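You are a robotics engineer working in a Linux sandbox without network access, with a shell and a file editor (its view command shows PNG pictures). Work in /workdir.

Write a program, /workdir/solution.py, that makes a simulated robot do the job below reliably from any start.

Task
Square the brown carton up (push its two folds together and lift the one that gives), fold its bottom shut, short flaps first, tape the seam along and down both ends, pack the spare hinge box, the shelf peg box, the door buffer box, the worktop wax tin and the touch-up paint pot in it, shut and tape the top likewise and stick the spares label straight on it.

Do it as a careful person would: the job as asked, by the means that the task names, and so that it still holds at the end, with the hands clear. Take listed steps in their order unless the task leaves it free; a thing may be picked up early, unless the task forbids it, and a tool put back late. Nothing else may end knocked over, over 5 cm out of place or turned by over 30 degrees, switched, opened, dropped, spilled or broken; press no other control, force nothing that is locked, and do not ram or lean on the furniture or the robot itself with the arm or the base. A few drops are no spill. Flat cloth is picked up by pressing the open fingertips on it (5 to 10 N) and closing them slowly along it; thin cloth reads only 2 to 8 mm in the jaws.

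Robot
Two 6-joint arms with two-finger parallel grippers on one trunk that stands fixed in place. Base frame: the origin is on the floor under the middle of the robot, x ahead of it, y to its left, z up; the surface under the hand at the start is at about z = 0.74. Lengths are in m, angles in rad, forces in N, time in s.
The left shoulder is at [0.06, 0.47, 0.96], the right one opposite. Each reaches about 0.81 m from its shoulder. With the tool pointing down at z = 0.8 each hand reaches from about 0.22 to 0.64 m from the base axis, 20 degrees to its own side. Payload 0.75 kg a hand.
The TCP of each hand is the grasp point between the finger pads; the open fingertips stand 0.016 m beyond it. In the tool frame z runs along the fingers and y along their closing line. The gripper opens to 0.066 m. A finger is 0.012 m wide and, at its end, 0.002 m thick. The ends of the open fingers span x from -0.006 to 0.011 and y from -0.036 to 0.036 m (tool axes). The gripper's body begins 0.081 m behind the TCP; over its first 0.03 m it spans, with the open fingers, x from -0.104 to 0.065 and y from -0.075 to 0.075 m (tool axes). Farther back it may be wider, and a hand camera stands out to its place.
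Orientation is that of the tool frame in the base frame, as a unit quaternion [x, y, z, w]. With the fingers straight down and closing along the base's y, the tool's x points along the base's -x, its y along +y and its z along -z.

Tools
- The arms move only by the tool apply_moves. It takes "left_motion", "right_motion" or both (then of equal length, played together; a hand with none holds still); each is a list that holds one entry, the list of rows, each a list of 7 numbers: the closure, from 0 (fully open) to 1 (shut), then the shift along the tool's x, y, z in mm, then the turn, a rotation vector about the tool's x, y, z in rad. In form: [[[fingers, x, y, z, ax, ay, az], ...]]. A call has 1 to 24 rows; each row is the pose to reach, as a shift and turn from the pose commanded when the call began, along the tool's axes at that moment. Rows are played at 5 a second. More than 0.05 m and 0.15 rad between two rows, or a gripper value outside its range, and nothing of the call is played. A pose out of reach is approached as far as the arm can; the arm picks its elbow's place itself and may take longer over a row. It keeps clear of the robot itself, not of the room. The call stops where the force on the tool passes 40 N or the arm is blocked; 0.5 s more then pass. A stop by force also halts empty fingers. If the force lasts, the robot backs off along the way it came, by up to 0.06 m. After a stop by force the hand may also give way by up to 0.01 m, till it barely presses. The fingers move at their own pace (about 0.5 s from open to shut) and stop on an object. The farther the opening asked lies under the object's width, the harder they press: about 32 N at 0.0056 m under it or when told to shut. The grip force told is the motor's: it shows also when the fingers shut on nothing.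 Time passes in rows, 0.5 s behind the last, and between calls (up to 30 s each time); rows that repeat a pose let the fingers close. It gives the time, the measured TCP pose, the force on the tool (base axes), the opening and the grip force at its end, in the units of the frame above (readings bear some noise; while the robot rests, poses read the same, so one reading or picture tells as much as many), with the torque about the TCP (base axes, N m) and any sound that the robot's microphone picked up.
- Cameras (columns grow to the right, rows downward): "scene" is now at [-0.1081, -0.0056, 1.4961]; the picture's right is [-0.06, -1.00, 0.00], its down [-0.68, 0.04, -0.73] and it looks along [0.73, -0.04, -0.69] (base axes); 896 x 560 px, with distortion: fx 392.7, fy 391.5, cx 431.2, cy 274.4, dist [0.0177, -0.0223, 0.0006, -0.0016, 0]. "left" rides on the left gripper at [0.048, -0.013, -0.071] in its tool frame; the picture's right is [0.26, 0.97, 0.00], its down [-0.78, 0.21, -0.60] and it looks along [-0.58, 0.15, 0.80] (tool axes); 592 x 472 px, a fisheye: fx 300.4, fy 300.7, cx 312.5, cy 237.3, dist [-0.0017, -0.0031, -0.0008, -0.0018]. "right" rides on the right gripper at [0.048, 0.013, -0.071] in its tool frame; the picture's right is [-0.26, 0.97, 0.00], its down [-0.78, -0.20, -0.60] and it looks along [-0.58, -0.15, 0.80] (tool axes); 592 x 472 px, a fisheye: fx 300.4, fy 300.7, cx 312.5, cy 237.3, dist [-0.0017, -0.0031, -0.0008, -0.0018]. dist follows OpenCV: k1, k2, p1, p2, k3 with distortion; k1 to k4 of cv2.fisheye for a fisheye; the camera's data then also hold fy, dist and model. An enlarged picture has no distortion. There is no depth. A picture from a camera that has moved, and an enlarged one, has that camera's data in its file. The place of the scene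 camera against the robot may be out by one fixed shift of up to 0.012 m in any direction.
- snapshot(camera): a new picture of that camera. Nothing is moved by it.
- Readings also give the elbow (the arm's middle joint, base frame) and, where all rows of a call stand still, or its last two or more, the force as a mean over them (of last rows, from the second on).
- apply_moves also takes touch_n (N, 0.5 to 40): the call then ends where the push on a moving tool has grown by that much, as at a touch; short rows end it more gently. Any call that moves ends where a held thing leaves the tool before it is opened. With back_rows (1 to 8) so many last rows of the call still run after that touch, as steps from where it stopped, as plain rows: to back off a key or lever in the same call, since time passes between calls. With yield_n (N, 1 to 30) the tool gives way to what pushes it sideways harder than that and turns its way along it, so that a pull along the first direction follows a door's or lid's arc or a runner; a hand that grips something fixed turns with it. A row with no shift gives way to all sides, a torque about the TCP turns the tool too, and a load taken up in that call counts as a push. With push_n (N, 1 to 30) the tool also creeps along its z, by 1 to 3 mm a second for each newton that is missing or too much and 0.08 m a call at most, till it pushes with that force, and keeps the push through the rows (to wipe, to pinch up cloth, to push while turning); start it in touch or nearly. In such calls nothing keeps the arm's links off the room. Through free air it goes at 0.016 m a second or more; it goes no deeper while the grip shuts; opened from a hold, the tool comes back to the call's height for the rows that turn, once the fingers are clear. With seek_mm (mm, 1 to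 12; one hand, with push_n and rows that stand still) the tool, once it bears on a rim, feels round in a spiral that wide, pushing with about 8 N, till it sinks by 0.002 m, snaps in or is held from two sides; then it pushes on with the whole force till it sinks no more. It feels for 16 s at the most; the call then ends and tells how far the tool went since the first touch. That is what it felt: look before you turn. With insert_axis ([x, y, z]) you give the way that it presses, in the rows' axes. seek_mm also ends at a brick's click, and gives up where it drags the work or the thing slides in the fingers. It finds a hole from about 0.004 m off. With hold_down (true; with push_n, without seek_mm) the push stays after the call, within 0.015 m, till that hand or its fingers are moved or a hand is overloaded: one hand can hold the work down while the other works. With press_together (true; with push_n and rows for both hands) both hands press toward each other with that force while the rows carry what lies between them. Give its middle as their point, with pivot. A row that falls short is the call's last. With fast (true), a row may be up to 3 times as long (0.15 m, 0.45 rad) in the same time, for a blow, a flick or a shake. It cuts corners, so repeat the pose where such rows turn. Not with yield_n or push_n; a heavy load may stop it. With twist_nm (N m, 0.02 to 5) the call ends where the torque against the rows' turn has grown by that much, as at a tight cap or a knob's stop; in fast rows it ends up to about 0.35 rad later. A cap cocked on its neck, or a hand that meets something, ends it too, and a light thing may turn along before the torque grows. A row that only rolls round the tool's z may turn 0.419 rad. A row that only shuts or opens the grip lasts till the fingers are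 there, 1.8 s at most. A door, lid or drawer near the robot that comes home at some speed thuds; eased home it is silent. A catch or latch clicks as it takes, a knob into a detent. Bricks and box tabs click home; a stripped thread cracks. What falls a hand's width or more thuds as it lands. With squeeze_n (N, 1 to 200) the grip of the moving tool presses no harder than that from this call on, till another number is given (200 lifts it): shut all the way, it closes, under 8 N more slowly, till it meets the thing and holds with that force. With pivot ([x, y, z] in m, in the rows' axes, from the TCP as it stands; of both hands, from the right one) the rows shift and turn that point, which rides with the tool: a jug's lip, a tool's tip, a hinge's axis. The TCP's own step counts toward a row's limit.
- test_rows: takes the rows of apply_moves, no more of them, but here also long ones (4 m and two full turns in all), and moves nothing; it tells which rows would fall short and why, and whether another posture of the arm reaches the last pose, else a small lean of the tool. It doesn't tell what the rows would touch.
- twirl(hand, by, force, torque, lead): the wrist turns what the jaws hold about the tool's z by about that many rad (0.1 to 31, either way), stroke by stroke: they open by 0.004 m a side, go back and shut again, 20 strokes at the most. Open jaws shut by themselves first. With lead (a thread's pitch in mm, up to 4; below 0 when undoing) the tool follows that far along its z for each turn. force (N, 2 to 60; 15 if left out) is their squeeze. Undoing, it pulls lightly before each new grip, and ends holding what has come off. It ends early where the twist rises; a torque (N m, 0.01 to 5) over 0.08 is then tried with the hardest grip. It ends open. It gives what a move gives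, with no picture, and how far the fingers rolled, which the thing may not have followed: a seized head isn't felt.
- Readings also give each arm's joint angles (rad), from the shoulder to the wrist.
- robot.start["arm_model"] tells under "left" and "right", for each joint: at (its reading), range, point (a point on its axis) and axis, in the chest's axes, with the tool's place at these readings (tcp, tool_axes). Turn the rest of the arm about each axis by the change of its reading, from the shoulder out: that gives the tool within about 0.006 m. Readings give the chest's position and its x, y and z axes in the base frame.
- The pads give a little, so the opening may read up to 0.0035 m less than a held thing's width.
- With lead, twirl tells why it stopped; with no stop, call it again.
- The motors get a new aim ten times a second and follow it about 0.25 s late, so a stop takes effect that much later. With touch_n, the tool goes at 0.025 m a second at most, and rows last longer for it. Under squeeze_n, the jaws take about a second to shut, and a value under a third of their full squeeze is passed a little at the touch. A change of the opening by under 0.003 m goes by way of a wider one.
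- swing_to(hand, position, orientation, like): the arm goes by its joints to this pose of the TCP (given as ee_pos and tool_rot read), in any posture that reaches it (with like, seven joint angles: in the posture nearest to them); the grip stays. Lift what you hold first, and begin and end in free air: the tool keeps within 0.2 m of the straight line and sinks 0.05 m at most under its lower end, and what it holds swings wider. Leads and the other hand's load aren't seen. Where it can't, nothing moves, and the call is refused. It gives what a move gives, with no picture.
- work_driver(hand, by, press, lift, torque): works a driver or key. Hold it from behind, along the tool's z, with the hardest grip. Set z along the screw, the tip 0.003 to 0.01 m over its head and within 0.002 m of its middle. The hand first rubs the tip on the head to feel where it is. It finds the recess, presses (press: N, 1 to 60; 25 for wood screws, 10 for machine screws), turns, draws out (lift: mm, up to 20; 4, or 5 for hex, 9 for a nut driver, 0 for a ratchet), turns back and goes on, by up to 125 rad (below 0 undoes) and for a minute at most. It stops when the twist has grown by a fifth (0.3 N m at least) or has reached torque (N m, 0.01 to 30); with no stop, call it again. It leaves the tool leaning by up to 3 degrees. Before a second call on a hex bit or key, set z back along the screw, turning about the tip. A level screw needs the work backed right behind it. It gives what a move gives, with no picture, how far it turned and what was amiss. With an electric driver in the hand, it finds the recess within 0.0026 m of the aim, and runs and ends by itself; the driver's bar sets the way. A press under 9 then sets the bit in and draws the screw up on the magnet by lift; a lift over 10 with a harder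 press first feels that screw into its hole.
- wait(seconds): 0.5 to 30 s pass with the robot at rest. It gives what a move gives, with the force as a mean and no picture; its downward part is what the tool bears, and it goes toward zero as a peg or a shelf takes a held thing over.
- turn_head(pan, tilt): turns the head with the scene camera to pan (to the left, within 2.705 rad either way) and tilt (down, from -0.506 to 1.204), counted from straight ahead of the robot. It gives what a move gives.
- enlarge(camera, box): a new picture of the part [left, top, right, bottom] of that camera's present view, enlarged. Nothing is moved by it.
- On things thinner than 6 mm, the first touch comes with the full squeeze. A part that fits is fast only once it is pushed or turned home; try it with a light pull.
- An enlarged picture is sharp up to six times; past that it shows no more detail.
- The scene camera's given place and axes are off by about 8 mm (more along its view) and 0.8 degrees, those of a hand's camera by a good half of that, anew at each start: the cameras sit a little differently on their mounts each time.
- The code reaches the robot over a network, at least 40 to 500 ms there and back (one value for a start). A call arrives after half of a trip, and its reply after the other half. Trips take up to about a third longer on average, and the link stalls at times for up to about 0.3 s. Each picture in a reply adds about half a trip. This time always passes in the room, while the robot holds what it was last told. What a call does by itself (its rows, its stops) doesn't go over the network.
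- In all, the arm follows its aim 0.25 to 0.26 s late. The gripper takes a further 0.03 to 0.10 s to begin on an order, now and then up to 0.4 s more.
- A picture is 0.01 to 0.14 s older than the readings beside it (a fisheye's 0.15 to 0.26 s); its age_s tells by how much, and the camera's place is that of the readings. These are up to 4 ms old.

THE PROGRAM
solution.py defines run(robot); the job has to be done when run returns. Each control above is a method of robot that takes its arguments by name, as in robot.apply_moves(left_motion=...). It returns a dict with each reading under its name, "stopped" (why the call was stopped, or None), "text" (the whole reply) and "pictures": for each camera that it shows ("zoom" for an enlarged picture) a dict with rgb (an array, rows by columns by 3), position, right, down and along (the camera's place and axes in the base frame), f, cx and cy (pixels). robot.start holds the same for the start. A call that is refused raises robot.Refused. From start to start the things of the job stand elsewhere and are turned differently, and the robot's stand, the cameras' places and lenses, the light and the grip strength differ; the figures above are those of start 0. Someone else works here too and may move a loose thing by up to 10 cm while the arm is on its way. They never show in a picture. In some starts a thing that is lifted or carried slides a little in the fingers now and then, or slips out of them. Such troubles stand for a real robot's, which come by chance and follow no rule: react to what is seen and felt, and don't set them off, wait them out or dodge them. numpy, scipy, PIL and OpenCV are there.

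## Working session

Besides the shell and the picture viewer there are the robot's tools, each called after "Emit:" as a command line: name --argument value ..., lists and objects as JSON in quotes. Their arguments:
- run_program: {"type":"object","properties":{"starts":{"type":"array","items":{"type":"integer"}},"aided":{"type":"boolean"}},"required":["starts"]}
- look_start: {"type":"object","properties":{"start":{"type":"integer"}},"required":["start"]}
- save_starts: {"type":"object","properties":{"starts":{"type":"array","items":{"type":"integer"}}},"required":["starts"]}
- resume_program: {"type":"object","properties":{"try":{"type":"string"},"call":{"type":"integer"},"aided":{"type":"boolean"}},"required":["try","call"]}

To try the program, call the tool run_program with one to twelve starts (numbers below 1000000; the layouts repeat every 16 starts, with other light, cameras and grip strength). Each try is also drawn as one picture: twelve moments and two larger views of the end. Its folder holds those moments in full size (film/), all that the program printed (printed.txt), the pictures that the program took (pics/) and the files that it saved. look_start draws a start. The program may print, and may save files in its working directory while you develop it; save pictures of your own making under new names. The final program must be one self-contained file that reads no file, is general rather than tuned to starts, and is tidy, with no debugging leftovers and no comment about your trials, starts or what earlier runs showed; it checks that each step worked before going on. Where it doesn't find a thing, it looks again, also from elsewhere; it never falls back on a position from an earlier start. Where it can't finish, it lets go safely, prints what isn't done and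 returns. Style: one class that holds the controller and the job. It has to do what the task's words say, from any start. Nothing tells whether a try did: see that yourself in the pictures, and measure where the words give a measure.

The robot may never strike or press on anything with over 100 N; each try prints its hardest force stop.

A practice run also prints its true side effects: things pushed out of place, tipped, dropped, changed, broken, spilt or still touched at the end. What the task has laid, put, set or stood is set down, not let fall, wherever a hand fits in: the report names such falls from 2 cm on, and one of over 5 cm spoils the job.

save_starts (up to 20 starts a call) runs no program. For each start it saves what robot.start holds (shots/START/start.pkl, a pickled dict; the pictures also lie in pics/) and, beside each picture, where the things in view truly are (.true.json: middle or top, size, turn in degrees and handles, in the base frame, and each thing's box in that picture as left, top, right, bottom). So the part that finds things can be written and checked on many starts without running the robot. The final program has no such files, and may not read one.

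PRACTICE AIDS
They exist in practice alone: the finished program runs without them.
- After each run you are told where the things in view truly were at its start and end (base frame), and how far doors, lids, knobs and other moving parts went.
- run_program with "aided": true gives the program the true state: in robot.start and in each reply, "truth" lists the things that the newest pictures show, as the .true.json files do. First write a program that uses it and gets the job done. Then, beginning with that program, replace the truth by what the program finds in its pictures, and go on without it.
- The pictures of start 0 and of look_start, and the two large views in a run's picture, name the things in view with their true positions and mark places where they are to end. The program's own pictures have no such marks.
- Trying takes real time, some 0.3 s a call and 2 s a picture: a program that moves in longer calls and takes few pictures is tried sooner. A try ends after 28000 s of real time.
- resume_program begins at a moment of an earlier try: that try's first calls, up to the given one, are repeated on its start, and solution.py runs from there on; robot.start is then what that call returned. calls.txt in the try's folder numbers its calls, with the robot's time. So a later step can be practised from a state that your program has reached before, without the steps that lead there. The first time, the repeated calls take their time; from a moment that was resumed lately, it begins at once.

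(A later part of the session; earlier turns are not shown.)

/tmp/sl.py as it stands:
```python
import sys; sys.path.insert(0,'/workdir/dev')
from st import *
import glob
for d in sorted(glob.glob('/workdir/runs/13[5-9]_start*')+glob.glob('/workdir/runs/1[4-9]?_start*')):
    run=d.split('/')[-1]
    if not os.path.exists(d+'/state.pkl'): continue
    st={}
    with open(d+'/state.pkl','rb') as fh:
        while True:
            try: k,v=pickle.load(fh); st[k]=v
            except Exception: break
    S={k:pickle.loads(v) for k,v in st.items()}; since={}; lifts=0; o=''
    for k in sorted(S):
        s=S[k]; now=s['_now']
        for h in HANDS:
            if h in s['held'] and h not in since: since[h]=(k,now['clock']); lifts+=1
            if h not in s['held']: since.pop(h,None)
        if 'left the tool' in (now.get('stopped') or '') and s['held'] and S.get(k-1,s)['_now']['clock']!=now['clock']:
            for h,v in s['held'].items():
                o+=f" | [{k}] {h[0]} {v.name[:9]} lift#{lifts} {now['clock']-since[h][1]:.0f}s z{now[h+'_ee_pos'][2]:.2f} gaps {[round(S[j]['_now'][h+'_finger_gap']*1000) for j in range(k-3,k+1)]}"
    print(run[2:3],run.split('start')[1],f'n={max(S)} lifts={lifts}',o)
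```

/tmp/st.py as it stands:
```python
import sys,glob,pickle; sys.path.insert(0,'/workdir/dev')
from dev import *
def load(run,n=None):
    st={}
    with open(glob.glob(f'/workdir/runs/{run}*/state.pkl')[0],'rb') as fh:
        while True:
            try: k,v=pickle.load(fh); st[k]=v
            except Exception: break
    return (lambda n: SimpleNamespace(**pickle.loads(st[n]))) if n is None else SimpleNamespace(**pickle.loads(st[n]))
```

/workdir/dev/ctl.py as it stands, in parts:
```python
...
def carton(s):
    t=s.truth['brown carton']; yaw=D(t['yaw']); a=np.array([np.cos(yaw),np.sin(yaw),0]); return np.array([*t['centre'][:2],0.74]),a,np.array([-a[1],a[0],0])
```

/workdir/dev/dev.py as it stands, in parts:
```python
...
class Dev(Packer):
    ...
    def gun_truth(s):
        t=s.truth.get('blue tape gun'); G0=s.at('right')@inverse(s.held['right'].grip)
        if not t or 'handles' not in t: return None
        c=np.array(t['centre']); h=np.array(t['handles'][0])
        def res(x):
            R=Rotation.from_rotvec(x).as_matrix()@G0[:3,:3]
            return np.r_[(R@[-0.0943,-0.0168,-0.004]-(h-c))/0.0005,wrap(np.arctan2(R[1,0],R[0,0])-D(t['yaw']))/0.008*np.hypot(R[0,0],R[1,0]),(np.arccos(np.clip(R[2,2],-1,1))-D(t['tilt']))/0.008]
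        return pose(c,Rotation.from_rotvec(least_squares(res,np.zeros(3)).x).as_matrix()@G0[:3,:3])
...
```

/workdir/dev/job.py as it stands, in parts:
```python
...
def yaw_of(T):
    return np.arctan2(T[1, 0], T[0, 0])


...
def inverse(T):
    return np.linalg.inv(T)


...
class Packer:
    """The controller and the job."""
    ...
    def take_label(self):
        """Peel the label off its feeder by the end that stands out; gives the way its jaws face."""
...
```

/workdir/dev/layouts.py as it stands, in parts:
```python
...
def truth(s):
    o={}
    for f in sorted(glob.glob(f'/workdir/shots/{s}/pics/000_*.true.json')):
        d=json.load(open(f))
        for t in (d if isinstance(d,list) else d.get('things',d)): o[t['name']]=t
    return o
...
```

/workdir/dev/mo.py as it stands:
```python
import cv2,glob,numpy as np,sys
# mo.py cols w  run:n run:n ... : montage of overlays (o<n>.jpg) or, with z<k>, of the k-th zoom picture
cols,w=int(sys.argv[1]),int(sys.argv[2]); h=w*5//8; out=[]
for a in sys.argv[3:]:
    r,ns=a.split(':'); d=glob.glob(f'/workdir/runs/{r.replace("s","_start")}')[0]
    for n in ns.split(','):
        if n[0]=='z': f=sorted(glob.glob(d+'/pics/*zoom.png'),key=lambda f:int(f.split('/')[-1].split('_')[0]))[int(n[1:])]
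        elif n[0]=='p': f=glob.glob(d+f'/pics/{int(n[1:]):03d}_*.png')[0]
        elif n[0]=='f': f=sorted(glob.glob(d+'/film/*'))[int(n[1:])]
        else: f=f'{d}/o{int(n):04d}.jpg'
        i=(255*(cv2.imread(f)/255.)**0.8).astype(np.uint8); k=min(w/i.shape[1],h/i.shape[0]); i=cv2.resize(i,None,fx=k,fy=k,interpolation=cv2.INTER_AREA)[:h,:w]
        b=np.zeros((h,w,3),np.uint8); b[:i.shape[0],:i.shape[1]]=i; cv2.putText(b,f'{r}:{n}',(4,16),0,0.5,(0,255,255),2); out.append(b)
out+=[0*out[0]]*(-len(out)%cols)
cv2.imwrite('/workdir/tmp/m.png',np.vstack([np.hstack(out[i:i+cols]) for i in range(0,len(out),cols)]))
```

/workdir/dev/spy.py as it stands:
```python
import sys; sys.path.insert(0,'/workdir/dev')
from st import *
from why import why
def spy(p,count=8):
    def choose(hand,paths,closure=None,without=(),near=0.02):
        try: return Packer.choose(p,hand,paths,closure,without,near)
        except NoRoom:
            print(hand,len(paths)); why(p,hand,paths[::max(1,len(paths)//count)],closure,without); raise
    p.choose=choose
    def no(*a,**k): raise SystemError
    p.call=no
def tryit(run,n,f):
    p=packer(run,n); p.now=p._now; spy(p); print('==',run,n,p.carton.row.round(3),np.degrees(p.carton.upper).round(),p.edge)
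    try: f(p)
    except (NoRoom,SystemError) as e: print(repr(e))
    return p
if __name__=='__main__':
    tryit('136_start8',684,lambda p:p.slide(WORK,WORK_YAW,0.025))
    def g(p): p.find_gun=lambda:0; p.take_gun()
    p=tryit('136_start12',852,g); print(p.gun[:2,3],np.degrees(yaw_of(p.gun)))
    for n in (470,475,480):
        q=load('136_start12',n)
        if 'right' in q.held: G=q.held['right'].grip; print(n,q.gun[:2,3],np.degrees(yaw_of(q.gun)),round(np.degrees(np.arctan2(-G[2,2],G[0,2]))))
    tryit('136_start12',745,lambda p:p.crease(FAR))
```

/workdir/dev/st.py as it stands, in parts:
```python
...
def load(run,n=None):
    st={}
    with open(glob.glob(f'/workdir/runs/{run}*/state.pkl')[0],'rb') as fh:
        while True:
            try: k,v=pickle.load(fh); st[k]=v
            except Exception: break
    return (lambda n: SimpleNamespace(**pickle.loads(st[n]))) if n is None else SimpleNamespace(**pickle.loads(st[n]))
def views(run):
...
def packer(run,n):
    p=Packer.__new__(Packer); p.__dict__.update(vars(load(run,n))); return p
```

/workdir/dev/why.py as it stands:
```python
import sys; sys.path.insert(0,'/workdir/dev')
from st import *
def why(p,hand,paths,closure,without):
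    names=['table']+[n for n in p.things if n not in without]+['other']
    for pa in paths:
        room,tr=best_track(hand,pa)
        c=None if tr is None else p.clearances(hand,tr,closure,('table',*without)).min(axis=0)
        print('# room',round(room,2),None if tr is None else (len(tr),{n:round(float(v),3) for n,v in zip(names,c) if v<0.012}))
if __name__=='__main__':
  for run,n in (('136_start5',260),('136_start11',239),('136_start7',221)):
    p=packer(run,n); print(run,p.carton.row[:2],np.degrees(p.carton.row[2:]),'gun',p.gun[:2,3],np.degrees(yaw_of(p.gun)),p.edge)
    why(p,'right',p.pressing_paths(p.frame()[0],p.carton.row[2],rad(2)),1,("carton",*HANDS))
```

```bash
cd /workdir; cat src/80_pack.py
```

```text
    # ---- packing ----

    def berth(self, name, offset=(1, 1, 1)):
        """Where a good is to stand, lying across the carton."""
        floor = flat([*self.carton.row[:2], TABLE + 2 * BOARD + GOODS[name][1][2] / 2], self.carton.row[2])
        return floor @ flat(BERTHS[name] * offset, np.pi / 2)

    def packing_paths(self, name, grip):
        """The ways down into the carton to a good's berth, with the good either way round."""
        berth = shift(self.berth(name), -self.drift * self.frame()[1])
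        way = [shift(self.berth(name, (0.7, 0.7, 0)), 0.2 * Z), shift(berth, 0.045 * Z), berth]
        turn = np.pi / 2 - np.arctan2(grip[1, 1], grip[0, 1])
        return [[T @ flat([0, 0, 0], turn + half) @ grip for T in way] for half in (0, np.pi)]

    def packing_grips(self, name):
        """The grips with which the right hand can bring a good to its berth."""
        good = self.goods[name]
        choices = [self.grips(good, 0.016, [(lean, 0)]) for lean in (0, 12, -12, 22, -22, 30)]
        scores = [max(self.rate("right", path, 1 - good.size[1] / JAW, ("carton", *HANDS), 0.012)
                      for path in self.packing_paths(name, grips[0])) for grips in choices]
        if max(scores) <= 0:
            raise NoRoom(f"no way into the carton for the {name}")
        return [grip for grips, score in zip(choices, scores) if score > 0.8 * max(scores) for grip in grips]

    def pack(self, name):
        """Put a good in the carton; the left hand first brings it within reach of the right if need be."""
        self.find_good(name)
        grips = self.packing_grips(name)
        try:
            self.way_to("right", name, grips)
        except NoRoom:
            self.hand_over(name, grips)
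        grip = self.pick("right", name, grips)
        self.see_carton(0.008, 3)
        load = self.load.pop("right")
        path = self.choose("right", self.packing_paths(name, grip), 1 - self.goods[name].size[1] / JAW, ("carton",), near=0.012)
        self.load["right"] = load
        self.goods[name].T = path[-1] @ inverse(grip)
        self.held["right"].opening = 1 - (self.goods[name].size[1] + 0.01) / JAW
        self.travel("right", path)
        self.see_carton(0.006, 2)
        self.set_down("right", path)
        self.check_berth(name)

    def check_berth(self, name):
        """See that a good stands at its berth, by the far and right edges of its top, and aim better for the next."""
        view, (colour, size, _) = self.find_carton(), GOODS[name]
        berth, (_, f, n) = self.berth(name), self.frame()
        scale = pixels_per_metre(view, berth[:3, 3])
        for pixels in blobs(coloured(view, colour) & outline(view, put(berth, block(size)), 0.02), 0.005 * scale, (0.015 * scale) ** 2):
            top = sight(view, pixels, berth[2, 3] + size[2] / 2) - berth[:3, 3]
            ahead, aside = np.percentile(top @ f, 99.5) - size[1] / 2, np.percentile(top @ n, 0.5) + size[0] / 2
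            if max(abs(ahead), abs(aside)) < 0.014:
                self.drift += 0.6 * ahead
                self.packed.append(name)
                return self.note_carton()
        raise Trouble(f"the {name} is not at its place in the carton")

    def hand_over(self, name, grips):
        """The left hand stands a good where the right can take it by one of some grips."""
        good, goals = self.goods[name], []
        for spot, yaw in product(self.free_spots(name, np.arange(0.29, 0.44, 0.02), (0.04, 0.02, 0.06, 0)), rad(np.arange(0, 180, 30))):
            paths = [[shift(T, 0.045 * Z), T] for T in (flat(spot, yaw) @ grip for grip in grips[::1 + 2 * good.round])]
            if len(goals) < 12 and any(self.rate("right", path, 0, (name, *HANDS), 0.012) > 0.7 for path in paths):
                goals += [flat(spot, yaw), flat(spot, yaw + np.pi)]
        self.shift_good("left", name, goals)
        self.park("left")
        self.find_good(name)

    # ---- the label ----

    def take_label(self):
        """Peel the label off its feeder by the end that stands out; gives the way its jaws face."""
        self.find_label()
        d, front = self.label[:3, 0], put(self.label, -LABEL[0] / 2 * X)
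        paths = [[tip(front + x * d + z * Z, dipped(d, dip), roll * Z) for x, z in ((-0.03, 0.012), (0.015, 0), (-0.09, 0.036), (-0.09, 0.14))]
                 for dip, roll in product((20, 25, 30), (1, -1))]
        path = self.choose("left", paths, 0.55, ("label feeder",), near=0.01)
        self.closure["left"] = 0.55
        self.travel("left", path)
        if not still_there(self.look(front, 0.16), "white", put(self.label, block(LABEL))):
            raise Trouble("the label has moved")
        self.go("left", path[1], step=0.006)
        self.grip(1, "left")
        self.go("left", path[2], step=0.006)
        self.go("left", path[3], step=0.015)
        return np.sign(path[0][2, 1])

    def on_label(self, x, z=0.0):
        """A point over the middle line of the label's place beside the tape, x from its near end."""
        _, f, n = self.frame()
        return self.top() + 0.043 * n + (x - LABEL[0] / 2) * f + z * Z

    def bring_label(self, roll):
        """Hold the label over its place; gives the way down."""
        self.see_carton(0.008, 3)
        path = [tip(self.on_label(x, z), dipped(self.frame()[1], dip), roll * Z)
                for x, z, dip in ((0.024, 0.12, 30), (0.024, 0.07, 30), (0.018, 0.045, 28), (0.015, 0.025, 25), (0.015, 0.01, 22))]
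        self.travel("left", path)
        self.see_carton(0.006, 2)
        return path

    def lay_label(self):
        """Lay the label along the carton; the right hand pins it there before the left lets go."""
        roll = self.take_label()
        self.load["left"] = (0, np.array([[0, 0, 0.05, 0.04], [0, 0, 0.09, 0.04]]))
        path, f = self.insist(partial(self.bring_label, roll), self.find_carton), self.frame()[1]
        del self.load["left"]
        self.go("left", path[1:], step=0.006)
        self.dab(self.on_label(0.09), False)
        self.grip(0.8, "left")
        self.go("left", [shift(path[-1], 0.004 * Z - 0.04 * f), shift(path[-1], 0.05 * Z - 0.07 * f)], step=0.006)
        self.by("right", 0.03 * Z, step=0.01)
        self.park("left")

    def label_skew(self):
        """By how much the label on the carton's top is turned against its edges; None if it is not there."""
        view = self.find_carton()
        lid = flat(self.top(), self.carton.row[2])
        white = coloured(view, "white") & outline(view, put(lid, block([2 * LENGTH, 2 * WIDTH, 0])), 0.01)
        scale = pixels_per_metre(view, self.top())
        for pixels in blobs(white, 0.005 * scale, (0.045 * scale) ** 2):
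            start = flat(sight(view, pixels.mean(axis=0), lid[2, 3]), yaw_of(lid))
            T, _ = fit_outline([(view, np.eye(4), pixels, block(LABEL))], [start], LEVEL_DOUBT)
            return abs(wrap(yaw_of(T) - yaw_of(lid), np.pi / 2))

    def dab(self, point, lift):
        _, f, n = self.frame()
        touches = [resting(tip(point, dipped(way, dip), roll * n), point[2], 0.04)
                   for way, dip, roll in product((f, -f), (90, 80, 70), (1, -1))]
        path = self.choose("right", [[shift(T, 0.04 * Z), T] for T in touches], 0.4, ("carton", *FLAPS), near=0.01)
        self.closure["right"] = 0.4
        self.travel("right", path)
        self.go("right", [shift(path[1], 0.008 * Z), path[1]] + [path[0]] * lift, step=0.006, push=[0 * Z, -6 * Z] + [0 * Z] * lift)
```

```bash
cd /workdir; export OMP_NUM_THREADS=1; sed -i "s/'\/workdir\/runs\/13\[5-9\]_start\*'/'\/workdir\/runs\/13[6-9]_start*'/; s/S={k:pickle.loads(v) for k,v in st.items()}/S={k:pickle.loads(v) for k,v in st.items()}; S={k:v for k,v in S.items() if '_now' in v}/" /tmp/sl.py; python3 /tmp/sl.py
```

```text
6 10 n=505 lifts=4  | [354] r tape gun lift#3 0s z0.92 gaps [66, 66, 22, 0]
6 11 n=522 lifts=2 
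6 12 n=865 lifts=15  | [699] l touch-up  lift#14 8s z0.81 gaps [40, 40, 30, 0]
6 14 n=859 lifts=13 
6 15 n=597 lifts=5 
6 5 n=344 lifts=1 
6 6 n=895 lifts=16 
6 7 n=402 lifts=4 
6 8 n=694 lifts=15 
6 9 n=518 lifts=2 
7 18 n=766 lifts=14 
7 20 n=104 lifts=0 
7 21 n=878 lifts=14 
7 23 n=968 lifts=17 
7 24 n=399 lifts=4 
7 25 n=963 lifts=15  | [202] l touch-up  lift#2 2s z0.96 gaps [60, 40, 40, 0]
7 26 n=843 lifts=17  | [423] l spare hin lift#4 1s z0.82 gaps [66, 49, 17, 0] | [480] l shelf peg lift#7 1s z0.81 gaps [58, 39, 0, 0] | [602] l touch-up  lift#14 0s z0.83 gaps [60, 60, 40, 0]
7 27 n=834 lifts=15  | [165] l shelf peg lift#2 3s z0.89 gaps [58, 39, 39, 0]
7 28 n=590 lifts=7  | [231] r spare hin lift#3 2s z1.03 gaps [66, 54, 52, 0] | [567] l spare hin lift#7 1s z0.82 gaps [66, 50, 51, 0]
7 29 n=849 lifts=14  | [159] l touch-up  lift#1 11s z0.82 gaps [40, 40, 40, 0]
7 30 n=782 lifts=13 
7 31 n=548 lifts=7  | [206] r touch-up  lift#4 5s z0.81 gaps [40, 40, 22, 0] | [490] r tape gun lift#7 64s z1.00 gaps [23, 23, 23, 0]
```

```bash
cd /workdir; export OMP_NUM_THREADS=1; cat > /tmp/g2.py <<'E'
import sys; sys.path.insert(0,'/workdir/dev')
from st import *
for run,a,b in (('137_start31',406,432),('137_start31',468,491),('137_start30',345,372),('137_start23',467,493)):
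    L=load(run); print(run,[round(L(n)._now['right_finger_gap']*1000,1) for n in range(a,b)],[round(L(n)._now['right_finger_force']) for n in (a+5,b-3)])
L=load('137_start31'); print(L(490)._now['text'][-700:])
for run in ('137_start31','137_start30','137_start23','137_start26'):
  V=views(run)
  for n,v in V.items():
    t=v.truth.get('blue tape gun')
    if t and t['centre'][2]>0.9:
        p=Dev.__new__(Dev); p.__dict__.update(vars(load(run,n))); p.now=p._now
        if 'right' not in p.held: continue
        G=p.gun_truth()
        if G is None: continue
        g=inverse(G)@p.at('right'); print(run,n,(g[:3,3]*1000).round(),np.degrees(np.arctan2(-g[2,2],g[0,2])).round(),np.degrees(np.arcsin(g[1,2])).round())
E
python3 /tmp/g2.py
```

```text
137_start31 [66.1, 66.1, 21.5, 21.5, 21.5, 21.5, 21.5, 21.5, 21.5, 21.5, 21.5, 21.5, 22.6, 21.6, 21.6, 22.5, 22.5, 22.5, 21.9, 22.9, 22.9, 22.9, 22.9, 21.3, 21.6, 21.8] [29, 30]
137_start31 [66.0, 66.0, 21.6, 21.6, 21.6, 21.6, 21.6, 21.6, 21.6, 21.6, 21.6, 21.6, 22.4, 21.5, 21.5, 21.6, 21.6, 21.6, 21.7, 23.2, 23.2, 23.2, 0.3] [29, 30]
137_start30 [66.0, 21.8, 21.8, 21.8, 21.8, 21.8, 21.8, 21.8, 21.8, 21.8, 21.8, 21.8, 22.6, 21.8, 21.8, 21.8, 21.8, 21.6, 23.2, 23.2, 23.2, 22.6, 22.6, 22.6, 22.2, 21.7, 65.4] [33, 33]
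137_start23 [21.9, 21.8, 21.8, 21.9, 21.9, 21.9, 21.9, 21.9, 21.9, 21.9, 21.9, 21.9, 22.8, 22.4, 22.6, 22.6, 22.7, 21.6, 23.5, 23.6, 23.6, 21.9, 21.9, 21.9, 21.9, 21.9] [24, 24]
454, 0.0, 1.504, -1.051, 0.461, 1.227]
left_elbow: [0.1217, 0.2984, 1.2019]
right_ee_pos: [0.4498, -0.6028, 0.9974]
right_tool_rot: [0.393, 0.587, 0.701, 0.094]
right_ft_force: [-1.1, -0.2, -0.3]
right_moment: [-0.05, 0.01, 0.0]
right_finger_gap: 0.0003
right_finger_force: 23.0
right_joint angles: [-0.831, 0.407, 0.0, 1.963, 1.494, 1.648, -0.346]
right_elbow: [0.1781, -0.597, 1.214]
right joints allow a turn about the tool's z of: [3.316, -2.618]
chest position: [-0.0001, 0.0, 0.96]
chest axes: [[1.0, 0.0, 0.0], [0.0, 1.0, 0.0], [0.0, 0.0, 1.0]]
head pan, tilt: [-0.222, 0.901]
heard: thud
stopped in row 20 (right hand): the held thing left the tool; the commanded pose is now the measured one
137_start31 412 [-81. -16.  -6.] 27.0 1.0
137_start31 414 [-80. -15.  -8.] 27.0 2.0
137_start31 415 [-80. -15.  -8.] 27.0 2.0
137_start31 474 [-78. -16.  -9.] 29.0 1.0
137_start31 476 [-75. -16. -10.] 29.0 1.0
137_start31 477 [-75. -16. -10.] 29.0 1.0
137_start30 351 [-78. -18.  -9.] 27.0 2.0
137_start30 353 [-77. -20.  -7.] 27.0 1.0
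137_start30 354 [-77. -20.  -7.] 27.0 1.0
137_start30 697 [-79. -19.  -9.] 28.0 1.0
137_start30 699 [-79. -18.  -8.] 28.0 1.0
137_start30 700 [-79. -18.  -8.] 28.0 1.0
137_start23 473 [-63. -16.  -4.] 49.0 1.0
137_start23 475 [-63. -15.  -5.] 49.0 0.0
137_start23 476 [-63. -15.  -5.] 49.0 0.0
137_start23 541 [-62. -15.  -2.] 47.0 1.0
137_start23 543 [-61. -15.  -4.] 48.0 0.0
137_start23 544 [-61. -15.  -3.] 47.0 1.0
137_start23 929 [-78. -16.  -7.] 39.0 2.0
137_start23 931 [-78. -15.  -8.] 38.0 2.0
137_start23 932 [-79. -14.  -8.] 38.0 2.0
137_start26 330 [-79. -19.  -4.] 28.0 2.0
137_start26 332 [-78. -16.  -4.] 28.0 2.0
137_start26 333 [-78. -16.  -4.] 28.0 2.0
137_start26 749 [-79. -18.  -4.] 27.0 2.0
137_start26 751 [-78. -17.  -4.] 27.0 1.0
137_start26 752 [-78. -17.  -4.] 27.0 2.0
```

```bash
cd /workdir; export OMP_NUM_THREADS=1; cat > /tmp/sl2.py <<'E'
import sys; sys.path.insert(0,'/workdir/dev')
from st import *
import glob,collections
tab=collections.defaultdict(lambda:[0,0])
for d in sorted(glob.glob('/workdir/runs/13[6-9]_start*')):
    run=d.split('/')[-1]; st={}
    with open(d+'/state.pkl','rb') as fh:
        while True:
            try: k,v=pickle.load(fh); st[k]=v
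            except Exception: break
    S={k:pickle.loads(v) for k,v in st.items()}; S={k:v for k,v in S.items() if '_now' in v}; cur={}
    for k in sorted(S):
        s=S[k]; now=s['_now']
        for h in HANDS:
            if h in s['held'] and h not in cur and s['held'][h].name!='tape gun':
                name=s['held'][h].name; p=Packer.__new__(Packer); p.__dict__.update(S[k-1]); p.now=p._now
                T=p.at(h); t=S[k-1]['st']['seen'].get(name); H=s['held'][h].home
                lean=np.degrees(np.arctan2(abs(H[2,0]),-H[2,2])); aside=np.degrees(np.arcsin(abs(H[2,1])))
                cur[h]=dict(name=name,lean=round(lean),aside=round(aside),tipz=round((put(T,TIP*Z)[2]-TABLE)*1000),F=round(p.now[h+'_finger_force']),k=k,slip=False,tilt=t and t.get('tilt'),size=(p.goods[name].size*1000).round().astype(int).tolist())
            if h in cur and 'left the tool' in (now.get('stopped') or '') and not cur[h]['slip']: cur[h]['slip']=k
            if h not in s['held'] and h in cur:
                c=cur.pop(h); e=tab[(h,c['lean']//10*10,c['aside']>5)]; e[0]+=1; e[1]+=bool(c['slip'])
                if c['slip'] or c['tilt'] or c['size']!=(GOODS[c['name']][1]*1000).round().astype(int).tolist(): print(run,h,*c.values())
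for k in sorted(tab): print(k,tab[k])
E
python3 /tmp/sl2.py; grep -v "trim\|^\[.*\] C " runs/137_start28/log.txt | cut -c1-190 | tail -32
```

```text
136_start12 left touch-up paint pot 0 0 26 30 696 699 0 [42, 42, 50]
137_start25 left touch-up paint pot 30 0 32 23 201 202 0 [42, 42, 50]
137_start26 left spare hinge box 0 0 12 21 422 423 0 [78, 50, 34]
137_start26 left shelf peg box 0 0 6 21 479 480 0 [58, 40, 26]
137_start26 left touch-up paint pot 0 0 27 21 602 602 0 [42, 42, 50]
137_start27 left shelf peg box 0 0 5 33 164 165 0 [58, 40, 26]
137_start28 right spare hinge box 42 14 18 22 230 231 0 [78, 50, 34]
137_start28 left spare hinge box 0 0 12 23 566 567 0 [78, 50, 34]
137_start29 left touch-up paint pot 15 0 24 32 157 159 0 [42, 42, 50]
137_start29 left touch-up paint pot 0 0 26 33 636 False 180 [42, 42, 50]
137_start29 right touch-up paint pot 12 0 32 33 651 False 180 [42, 42, 50]
137_start31 right touch-up paint pot 52 0 33 29 203 206 0 [42, 42, 50]
('left', 0, False) [76, 6]
('left', 0, True) [10, 0]
('left', 10, False) [18, 1]
('left', 30, False) [6, 1]
('left', 30, True) [5, 0]
('left', 40, False) [2, 0]
('left', 50, False) [2, 0]
('right', 0, False) [5, 0]
('right', 10, False) [29, 0]
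('right', 20, False) [23, 0]
('right', 30, False) [3, 0]
('right', 40, True) [3, 1]
('right', 50, False) [4, 1]
== survey  [211] 462s
spare hinge  [-0.3 -6.6] -0.4; shelf peg bo [ 3.5 -1.8] -0.6; worktop wax  [ 2.7 -4. ] 2.2; label feeder [ 1.2 -5.4] -1.1; tape gun [-10.9  -5.1] -1.2; touch-up pai [ 3.4 -6.6] 22.1; door bu
[212] Drawing back, because the right hand has no room for its work. clear_away:1188 shift_good:1149 pick:1107 way_to:1102 choose:124
[232] Drawing back, because something has slipped out of the jaws. clear_away:1188 shift_good:1157 set_down:1129 travel:831 pass_through:852
== survey  [250] 523s
shelf peg bo [ 3.5 -1.8] -0.6; worktop wax  [ 2.7 -4.1] 2.2; label feeder [ 1.2 -5.4] -1.1; tape gun [-10.9  -5.1] -1.1; touch-up pai [ 3.5 -6.5] 32.1; door buffer  [ 5.  -3.3] -0.2; spare h
[251] Drawing back, because the right hand has no room for its work. clear_away:1188 shift_good:1149 pick:1107 way_to:1102 choose:124
== clear_away spare hinge box [291] 598s
== clear_table  [293] 601s
== survey  [304] 622s
shelf peg bo [ 3.5 -1.8] -0.6; worktop wax  [ 2.7 -4.1] 2.2; label feeder [ 1.2 -5.4] -1.1; tape gun [-10.9  -5. ] -1.2; touch-up pai [ 3.5 -6.5] 22.1; door buffer  [ 5.  -3.3] -0.2; spare h
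== lay_ready  [317] 658s
[325] touch left [ 0.37 -0.02] z 1.9 lag 5.9 F [-2.  4.  5.]
[327] touch right [ 0.49 -0.47] z 0.1 lag 4.2 F [-6. -1.  7.]
== push_folds  [341] 710s
== stand_up  [355] 746s
== square  [371] 780s
== slide  [386] 811s
== shut_short_flaps  [443] 945s
== slide  [459] 980s
== shut_long_flaps  [473] 1027s
== see_gun  [486] 1068s
== take_gun  [486] 1068s
== tape_seam  [508] 1143s
== slide  [531] 1200s
== turn_over  [547] 1248s
== spread_long_flaps  [559] 1276s
[568] Drawing back, because something has slipped out of the jaws. pack:1828 hand_over:1862 shift_good:1157 set_down:1129 travel:831
== survey  [583] 1310s
shelf peg bo [ 3.5 -1.8] -0.6; worktop wax  [ 2.7 -4.1] 2.2; label feeder [ 1.2 -5.4] -1.1; touch-up pai [ 3.5 -6.5] 2.3; door buffer  [ 5.  -3.3] -0.2; tape gun [-10.7  -5.5] -0.9; spare hi
[584] Drawing back, because no way into the carton for the spare hinge box. pack:1824 packing_grips:1818
[589] Stopped because no way into the carton for the spare hinge box. pack:1824 packing_grips:1818
```

```bash
cd /workdir; export OMP_NUM_THREADS=1; cat > /tmp/a.py <<'E'
import sys; sys.path.insert(0,'/workdir/dev')
from spy import *
for n in (560,584):
    p=packer('137_start28',n); g=p.goods['spare hinge box']; print(g.size,g.T[:3,3],np.degrees(yaw_of(g.T)),p.carton.row,np.degrees(p.carton.upper),p.st['seen']['spare hinge box'])
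tryit('137_start18',763,lambda p:(setattr(p,'find_label',lambda:0),p.take_label()))
E
python3 /tmp/a.py; tail -8 runs/137_start18/log.txt | cut -c1-200; grep -n "\[5[678].\] C" runs/137_start28/log.txt; python3 dev/mo.py 3 520 137s28:z-1,z-2,f-1 137s18:f-1 137s20:z-1,f-1; cat runs/137_start20/printed.txt
```

```text
[0.078 0.05  0.034] [0.5803 0.3323 0.757 ] -0.09336658213500768 [ 0.4028 -0.1961  0.1265  1.5734] [ -0.5 -44.5   1.  -46. ] {'name': 'spare hinge box', 'centre': [0.574, 0.34, 0.757], 'size': [0.078, 0.05, 0.034], 'yaw': 1.0, 'tilt': 0, 'foot_top_z': [0.74, 0.774]}
[0.078 0.05  0.034] [0.5786 0.3329 0.757 ] 1.0732492783102692 [ 0.4035 -0.1962  0.126   1.5723] [ 85.  -44.5   1.  -46. ] {'name': 'spare hinge box', 'centre': [0.572, 0.34, 0.757], 'size': [0.078, 0.05, 0.034], 'yaw': 2.0, 'tilt': 0, 'foot_top_z': [0.74, 0.774]}
== 137_start18 763 [ 0.42  -0.118 -0.014  1.604] [90. 90. 90. 90.] 0.262
left 6
# room -0.09 (9, {'carton': -0.012, 'far flap': -0.012, 'left flap': -0.016, 'near flap': 0.006})
# room -0.09 (9, {'carton': -0.004, 'left flap': -0.001, 'near flap': 0.006})
# room -0.06 (9, {'carton': -0.003, 'far flap': -0.002, 'left flap': -0.006, 'near flap': 0.009})
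# room -0.06 (9, {'carton': -0.0, 'left flap': 0.001, 'near flap': 0.009})
# room -0.04 (9, {'carton': 0.008, 'far flap': 0.008, 'left flap': 0.004})
# room -0.04 (9, {'carton': 0.008, 'left flap': 0.007})
NoRoom('the left hand has no room for its work')
[754] Drawing back, because the left hand has no room for its work. label_carton:2016 lay_label:1901 take_label:1874 choose:124 choose:877
[759] C 0.420 -0.118 -1 92 f0.32 e0,4,-1 wNone t90 |90/- 90/- 90/- 90/-
== survey  [759] 1717s
label feeder [1.7 2.5] -0.1; spare hinge  [-3.4  3.7] -0.8; shelf peg bo [-10.4   4.7] 0.2; door buffer  [-6.4  2.7] -0.8; worktop wax  [-4.4  6.7] 15.2; touch-up pai [-5.4  4.7] 44.2; tape gun [ 125.
== slide  [759] 1717s
[760] C 0.420 -0.118 -1 92 f0.33 e0,4,-1 wNone t90 |90/- 90/- 90/- 90/-
[761] Drawing back, because the left hand has no room for its work. label_carton:2016 lay_label:1901 take_label:1874 choose:124 choose:877
[765] Stopped because the left hand has no room for its work. label_carton:2016 lay_label:1901 take_label:1874 choose:124 choose:877
103:[583] C 0.403 -0.196 7 90 f0.38 e-3,-4,-1 wNone t90 |85/- -45/- 1/- -46/-46
[103] Stopped because the touch-up paint pot is not to be seen. get_ready:1984 survey:981 find_good:1048 search:1030
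205s real
```

View /workdir/tmp/m.png

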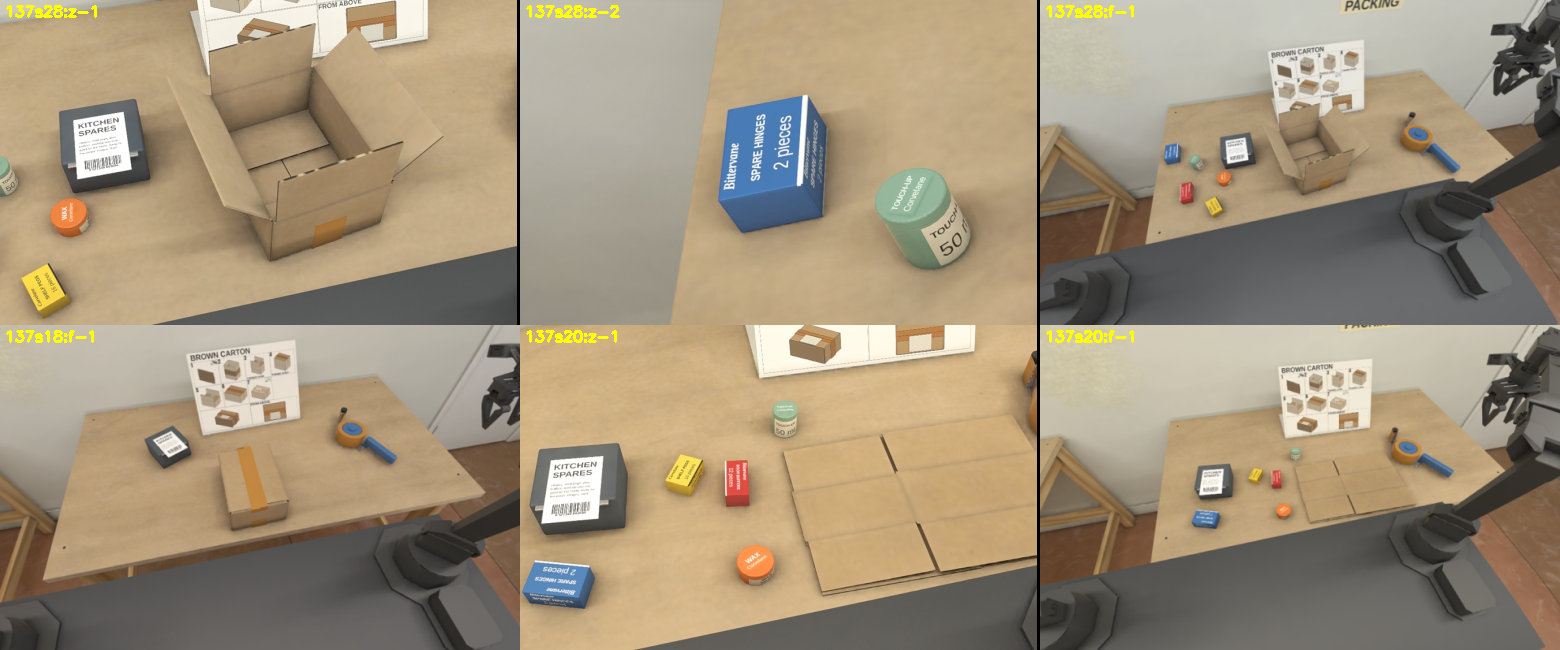

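```bash
cd /workdir; cat src/20_vision.py
```

```text
# ---- pictures ----

def view_of(picture):
    eye = pose(picture["position"], np.transpose([picture["right"], picture["down"], picture["along"]]))
    return SimpleNamespace(eye=eye, f=picture["f"], centre=np.array([picture["cx"], picture["cy"]]),
                           size=np.array(picture["rgb"].shape[1::-1]))


def project(view, points):
    local = (points - view.eye[:3, 3]) @ view.eye[:3, :3]
    return local[..., :2] / local[..., 2:] * view.f + view.centre


def sight(view, pixels, z):
    """Where the rays through pixels meet the level plane at z."""
    plane = (np.asarray(pixels, float) - view.centre) / view.f
    rays = np.concatenate([plane, np.ones_like(plane[..., :1])], axis=-1) @ view.eye[:3, :3].T
    return view.eye[:3, 3] + rays * (z - view.eye[2, 3]) / rays[..., 2:]


def pixels_per_metre(view, point):
    return view.f / ((point - view.eye[:3, 3]) @ view.eye[:3, 2])


def sample(image, pixels):
    """The values of an image at pixels; zero outside it."""
    cols, rows = np.moveaxis(np.round(pixels).astype(int), -1, 0)
    inside = (cols >= 0) & (rows >= 0) & (cols < image.shape[1]) & (rows < image.shape[0])
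    values = image[rows * inside, cols * inside]
    return values * (inside if image.ndim == 2 else inside[..., None])


def tones(rgb):
    """Logarithms of red over green, of blue over green and of green."""
    light = np.log(cv2.GaussianBlur(rgb.astype(np.float32), (0, 0), 1.0) + 6)
    return np.dstack([light[..., 0] - light[..., 1], light[..., 2] - light[..., 1], light[..., 1]])


def coloured(view, colour):
    """The pixels of a colour, told by their tone against that of the table."""
    return COLOURS[colour](*np.moveaxis(view.tones, -1, 0))


def blobs(mask, join, least):
    """The pixels of each patch of a mask with more than least of them, largest first; join bridges print."""
    mask = cv2.morphologyEx(mask.astype(np.uint8), cv2.MORPH_OPEN, np.ones((2, 2), np.uint8), anchor=(1, 1))
    size = int(join) + 1
    _, labels = cv2.connectedComponents(cv2.dilate(mask, np.ones((size, size), np.uint8)))
    counts = np.bincount(labels[mask > 0], minlength=1)
    return [np.argwhere((labels == k) & (mask > 0))[:, ::-1] - 0.5 for k in np.argsort(-counts) if counts[k] > least]


def with_print(view, pixels, scale):
    """The pixels of a coloured thing with its white stripes and its shaded rim."""
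    apart = np.ones(view.size[::-1], np.uint8)
    apart[tuple(pixels.astype(int).T[::-1])] = 0
    apart = cv2.distanceTransform(apart, cv2.DIST_L2, 3) / scale
    rim = (apart < 0.001) & (np.hypot(view.tones[..., 0], view.tones[..., 1]) > 0.25)
    return np.argwhere(rim | (apart < 0.005) & coloured(view, "white"))[:, ::-1]


def extent(pixels):
    """How far a set of pixels reaches in each direction of the compass."""
    return (pixels @ COMPASS).max(axis=-2)


def block(size):
    return np.array(list(product((-0.5, 0.5), repeat=3))) * size


def drum(diameter, height, count=36):
    rim = np.array([heading(a) for a in np.linspace(0, 2 * np.pi, count, endpoint=False)]) * diameter / 2
    return np.vstack([rim - height / 2 * Z, rim + height / 2 * Z])


def fit_outline(sights, starts, doubt):
    """The pose, within doubt of one of the starts, at which convex parts have the outlines seen, and the misfit.

    A sight is a view, the pose of whatever carries the thing, and the pixels and the corners of one part.
    """
    sights = [(view, T, extent(pixels) + 0.5, corners) for view, T, pixels, corners in sights]

    def misses(x, start):
        S = start @ nudge(x * doubt)
        return np.concatenate([(extent(project(view, put(T @ S, corners))) - wanted) * 1000
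                               / pixels_per_metre(view, (T @ S)[:3, 3]) for view, T, wanted, corners in sights] + [x])

    fits = [(least_squares(misses, np.zeros(6), loss="cauchy", args=(start,), max_nfev=40), start) for start in starts]
    best, start = min(fits, key=lambda pair: pair[0].cost)
    return start @ nudge(best.x * doubt), np.percentile(np.abs(best.fun[:-6]), 70) / 1000


def outline(view, points, margin=0.0):
    """The mask of a convex solid, grown by a margin in metres."""
    hull = cv2.convexHull(project(view, points).astype(np.int32))
    mask = cv2.fillConvexPoly(np.zeros(view.size[::-1], np.uint8), hull, 1)
    return cv2.polylines(mask, [hull], True, 1, int(2 * margin * pixels_per_metre(view, points[0])) + 1) > 0


def still_there(view, colour, points):
    """Whether a colour fills what shows of the outline of a solid, and keeps within it."""
    mask = cv2.morphologyEx(coloured(view, colour).astype(np.uint8), cv2.MORPH_OPEN, np.ones((3, 3))) > 0
    inside, around = outline(view, points), outline(view, points, 0.02) & ~outline(view, points, 0.004)
    missing = 0.4 * (inside & ~view.hidden).sum() - (inside & mask).sum()
    return max(missing, (around & mask).sum()) < 0.04 * inside.sum()


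def edge_field(view, blur):
    """Nearness to an edge, faint or strong, as harmonics of the edge's direction."""
    if not view.fields:
        light = np.log(cv2.GaussianBlur(view.rgb.astype(np.float32), (0, 0), 1.1) + 10)
        slope = cv2.Sobel(light, -1, 1, 0) + 1j * cv2.Sobel(light, -1, 0, 1)
        twice = (slope ** 2).sum(axis=-1).astype(np.complex64)
        power = np.abs(twice) + 1e-9
        twice /= power
        weight = power / (cv2.dilate(power, np.ones((5, 5))) + 12 * np.median(power)) * ~view.hidden
        view.fields[0] = np.dstack([twice.real, twice.imag, (twice ** 2).real, (twice ** 2).imag]) * weight[..., None]
    if blur not in view.fields:
        view.fields[blur] = cv2.GaussianBlur(view.fields[0], (0, 0), blur)
    return view.fields[blur]


def edge_support(view, lines, blur=1.0):
    """For short lines in the room (..., 2, 3), how well each lies on an edge of the picture: about 0 to 1."""
    ends = project(view, lines)
    across = (ends[..., 1, :] - ends[..., 0, :]) @ [1j, -1]
    twice = (across / (np.abs(across) + 1e-9)) ** 2
    field = sample(edge_field(view, blur), ends.mean(axis=-2))
    return (field[..., 0] * twice.real + field[..., 1] * twice.imag
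            + field[..., 2] * (twice ** 2).real + field[..., 3] * (twice ** 2).imag) * 0.6


def fit_edges(view, model, start, spread, tries=1500):
    """The parameters, within spread of start, that lay the lines of model best on the picture's edges.

    model turns rows of parameters into lines; many guesses are bred against ever sharper edges.
    """
    rng, start, spread = np.random.default_rng(1), np.asarray(start, float), np.asarray(spread, float)
    ends = project(view, model(np.vstack([start, start + 0.01 * np.diag(spread)])))
    across = (ends[0, :, 1] - ends[0, :, 0]) @ [[0, 1], [-1, 0]]
    moves = ((ends[1:] - ends[0]).mean(axis=2) * across).sum(axis=-1) / (np.linalg.norm(across, axis=-1) + 1e-9) * 100
    stiffness = moves @ moves.T / moves.shape[1]
    guesses = np.vstack([np.zeros_like(start), rng.uniform(-1, 1, (tries, len(start)))])
    widest = np.sqrt(np.linalg.eigvalsh(stiffness).max())
    for blur in (b for b in (11, 8, 8, 5.6, 5.6, 4, 4, 2.8, 2.8, 2, 2, 1.4, 1.4, 1, 1, 1, 1) if b < max(widest / 4, 3)):
        scores = np.concatenate([edge_support(view, model(start + spread * part), blur).mean(axis=1)
                                 for part in np.array_split(guesses, len(guesses) // 500 + 1)])
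        best = guesses[np.argsort(-scores)[:max(8, len(guesses) // 30)]]
        shape = np.linalg.cholesky(np.linalg.inv(stiffness / blur ** 2 + 9 * np.eye(len(start))))
        strides = rng.normal(size=(len(best), 20, len(start))) * rng.uniform(0.1, 1, (len(best), 20, 1))
        guesses = np.vstack([best, np.clip(best[:, None] + strides @ shape.T, -1, 1).reshape(-1, len(start))])
    return start + spread * best[0], scores.max()


def dashes(edges, length=0.012):
    """Edges cut into short lines."""
    cuts = [np.linspace(a, b, int(np.linalg.norm(np.subtract(b, a)) / length) + 2) for a, b in edges]
    return np.concatenate([np.stack([c[:-1], c[1:]], axis=1) for c in cuts])


def rims(faces):
    return dashes([edge for face in faces for edge in zip(face, np.roll(face, 1, axis=0))])


def unhidden(view, points, faces):
    """Which points the camera sees past some parallelograms."""
    eye = view.eye[:3, 3]
    frames = np.stack([faces[:, 1] - faces[:, 0], faces[:, 3] - faces[:, 0], faces[:, 0] - eye], axis=-1)
    u, v, depth = np.einsum("fij,pj->ifp", np.linalg.pinv(frames), points - eye)
    return ~((depth > 1.002) & (u > 0) & (u < depth) & (v > 0) & (v < depth)).any(axis=0)


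def finger_marks(view, T, gap):
    """The fingertips that show as dark wedges near where they should: their places on the tool and in the picture."""
    dark = (np.clip((-view.tones[..., 2] - 0.35) / 0.4, 0, 1) * (np.abs(view.tones[..., 0] + 0.12) < 0.33))
    scale = pixels_per_metre(view, T[:3, 3])
    reach, slack, fingers = int(0.035 * scale), int(0.005 * scale), []
    for side in (1, -1):
        shape = (FINGER + gap / 2 * Y) * [1, side, 1]
        corners = project(view, put(T, shape))
        end = corners[:4].mean(axis=0)
        r = int(min(0.02 * scale, 0.8 * np.linalg.norm(corners[4:].mean(axis=0) - end)))
        wedge, disc = np.zeros((2, 2 * r + 1, 2 * r + 1), np.uint8)
        cv2.fillConvexPoly(wedge, cv2.convexHull(((corners - end + r) * 16).astype(np.int32)), 1, shift=4)
        weight = (cv2.circle(disc, (r, r), r, 1, -1) * cv2.dilate(wedge, np.ones((21, 21)))).astype(np.float32)
        patch = cv2.getRectSubPix(dark.astype(np.float32), (2 * (r + reach) + 1,) * 2, end.tolist())
        misfit = 1 + cv2.matchTemplate(patch, weight * (1 - 2 * wedge.astype(np.float32)), cv2.TM_CCORR) / (weight * wedge).sum()
        fingers.append((shape[:4].mean(axis=0), end, misfit))
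    both = sum(np.minimum(ndimage.minimum_filter(misfit, slack), 0.35) + 0.01 * misfit for _, _, misfit in fingers)
    near = np.zeros(both.shape, bool)
    near[np.unravel_index(both.argmin(), both.shape)] = True
    near = ndimage.maximum_filter(near, 2 * slack)
    return [(point, end + ndimage.minimum_position(misfit, near)[::-1] - reach)
            for point, end, misfit in fingers if misfit[near].min() < 0.2]


def fit_errors(sightings, touches):
    """The errors of both arms' joints and of the camera's place, from fingertips seen and touches on the table."""
    doubt = np.r_[np.full(12, 0.03), np.full(3, 0.01), np.full(3, 0.012)]

    def misses(errors):
        back, out = inverse(nudge(errors[12:], WORK)), []
        for k, q, view, point, pixel in sightings:
            place = put(back @ forward(HANDS[k], q + errors[6 * k:6 * k + 6]), point)
            out += list((project(view, place) - pixel) / pixels_per_metre(view, place))
        out += [2 * (finger_ends(forward(HANDS[k], q + errors[6 * k:6 * k + 6]))[:, 2].min() - TABLE) for k, q in touches]
        return np.r_[np.divide(out, 0.0007), errors / doubt]

    errors = np.zeros(18)
    for loss in ("soft_l1", "cauchy"):
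        fit = least_squares(misses, errors, x_scale=doubt, loss=loss, ftol=1e-4)
        errors = fit.x
    return errors, 0.0007 * np.median(np.abs(fit.fun[:-18]))


# ---- the carton ----

def carton_faces(upper, lower):
    """The outer and inner faces of the walls, then of the upper and the lower flaps, each far, left, near, right.

    A corner is (a, b, height), and lies in the plan at the complex place a + b exp(i angle between the walls).
    """
    faces = []
    for end, bends in ((0, [0] * 4), (1, upper), (-1, lower)):
        for side, bend in enumerate(bends):
            long, way = side % 2, 1 if side < 2 else -1
            run, out = np.array([[1, 0, 0], [1j * way, 0, 0]] if long else [[0, 1, 0], [0, -1j * way, 0]])
            middle = way * (WIDTH * Y if long else LENGTH * X)
            run = run * ((LENGTH if long else WIDTH) - 0.003 * abs(end))
            if end:
                root = middle + end * HINGE[long] * Z
                rise = FLAP * (end * np.cos(bend) * Z - np.sin(bend) * out)
                out = np.cos(bend) * out + end * np.sin(bend) * Z
            else:
                root, rise = middle - HINGE[long] * Z, 2 * HINGE[long] * Z
            face = np.array([root - run, root + run, root + run + rise, root - run + rise])
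            faces += [face + BOARD * out, face]
    return np.array(faces)


def carton_points(points, rows, height):
    """Model points in the room for each row (x, y, yaw, angle); with no height of its middle, the carton lies."""
    x, y, yaw, angle = np.reshape(np.transpose(rows), (4, -1) + (1,) * (points.ndim - 1))
    plan, z = points[..., 0] + points[..., 1] * np.exp(1j * angle), points[..., 2].real
    if height is None:
        plan = plan + WIDTH * np.exp(1j * angle)
        plan, z, height = plan.real + 1j * z, plan.imag, TABLE + BOARD
    plan = plan * np.exp(1j * yaw)
    return np.stack(np.broadcast_arrays(plan.real + x, plan.imag + y, z + height), axis=-1)


def carton_lines(view, faces, row, height, lines=None):
    """The edges of the faces, or only some lines on them, that the camera can see."""
    lines, solid = rims(faces) if lines is None else lines, carton_points(faces, [row], height)[0]
    return lines[unhidden(view, carton_points(lines, [row], height)[0].mean(axis=1), solid)]


def fit_carton(view, faces, row, height, spread):
    """Where the carton is, within spread of row, and how well its edges that no arm hides fit there."""
    tries = int(np.clip(np.prod(1 + np.array(spread) / [0.008, 0.008, 0.06, 0.12]) * 2, 600, 20000))
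    for stride, spread, tries in ((4, spread, tries), (1, np.minimum(spread, [0.005, 0.005, 0.04, 0.06]), 300)):
        lines = carton_lines(view, faces, row, height)[::stride]
        row, _ = fit_edges(view, lambda rows: carton_points(lines, rows, height), row, spread, tries)
    return row, edge_fit(view, carton_points(lines, [row], height)[0])


def flap_lines(view, carton, row, k, bend):
    """What the camera would see of an upper flap at some bend: of its free edge, and of all its edges."""
    faces = carton_faces(np.where(np.arange(4) == k, bend, carton.upper), carton.lower)
    flap = faces[8 + 2 * k:10 + 2 * k]
    return [carton_points(carton_lines(view, faces, row, carton.height, lines), [row], carton.height)[0]
            for lines in (dashes(flap[:, 2:]), rims(flap))]


def fit_short_flap(view, carton, row, k, bends):
    """The best of some bends. A creased flap may stand anywhere; if its free edge does not show, it hangs inside its wall."""

    def fits(bend):
        return [edge_fit(view, lines, least, 2) for lines, least in zip(flap_lines(view, carton, row, k, bend), (20, 30))]

    creased = carton.upper[k] > rad(80)
    bend = max(rad(np.arange(-8, 135, 1.5)) if creased else bends, key=lambda bend: sum(fits(bend)))
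    return rad(160) if creased and fits(bend)[0] < 0.06 else bend


def fit_long_flap(view, carton, row, k, bends):
    """The best of some bends, by the edges that do not fall on others. A shut flap that shows none is still shut."""
    rest = np.delete(carton_faces(carton.upper, carton.lower)[:16], [8 + 2 * k, 9 + 2 * k], axis=0)
    others = project(view, carton_points(carton_lines(view, rest, row, carton.height), [row], carton.height)[0])
    taken = cv2.polylines(np.zeros(view.size[::-1], np.uint8), others.round().astype(np.int32), False, 1,
                          int(0.009 * pixels_per_metre(view, [*row[:2], carton.height]))) > 0

    def fit(bend):
        lines = flap_lines(view, carton, row, k, bend)[1]
        return edge_fit(view, lines[~sample(taken, project(view, lines)).all(axis=1)], 30, 2)

    bend = max(bends, key=fit)
    return carton.upper[k] if carton.upper[k] > rad(80) and fit(bend) < 0.17 else bend


def edge_fit(view, lines, least=30, blur=1):
    """The mean support of the lines that no arm hides; few lines count for less."""
    free = sample(~view.hidden, project(view, lines.mean(axis=1)))
    return edge_support(view, lines[free], blur).sum() / max(free.sum(), least)
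```

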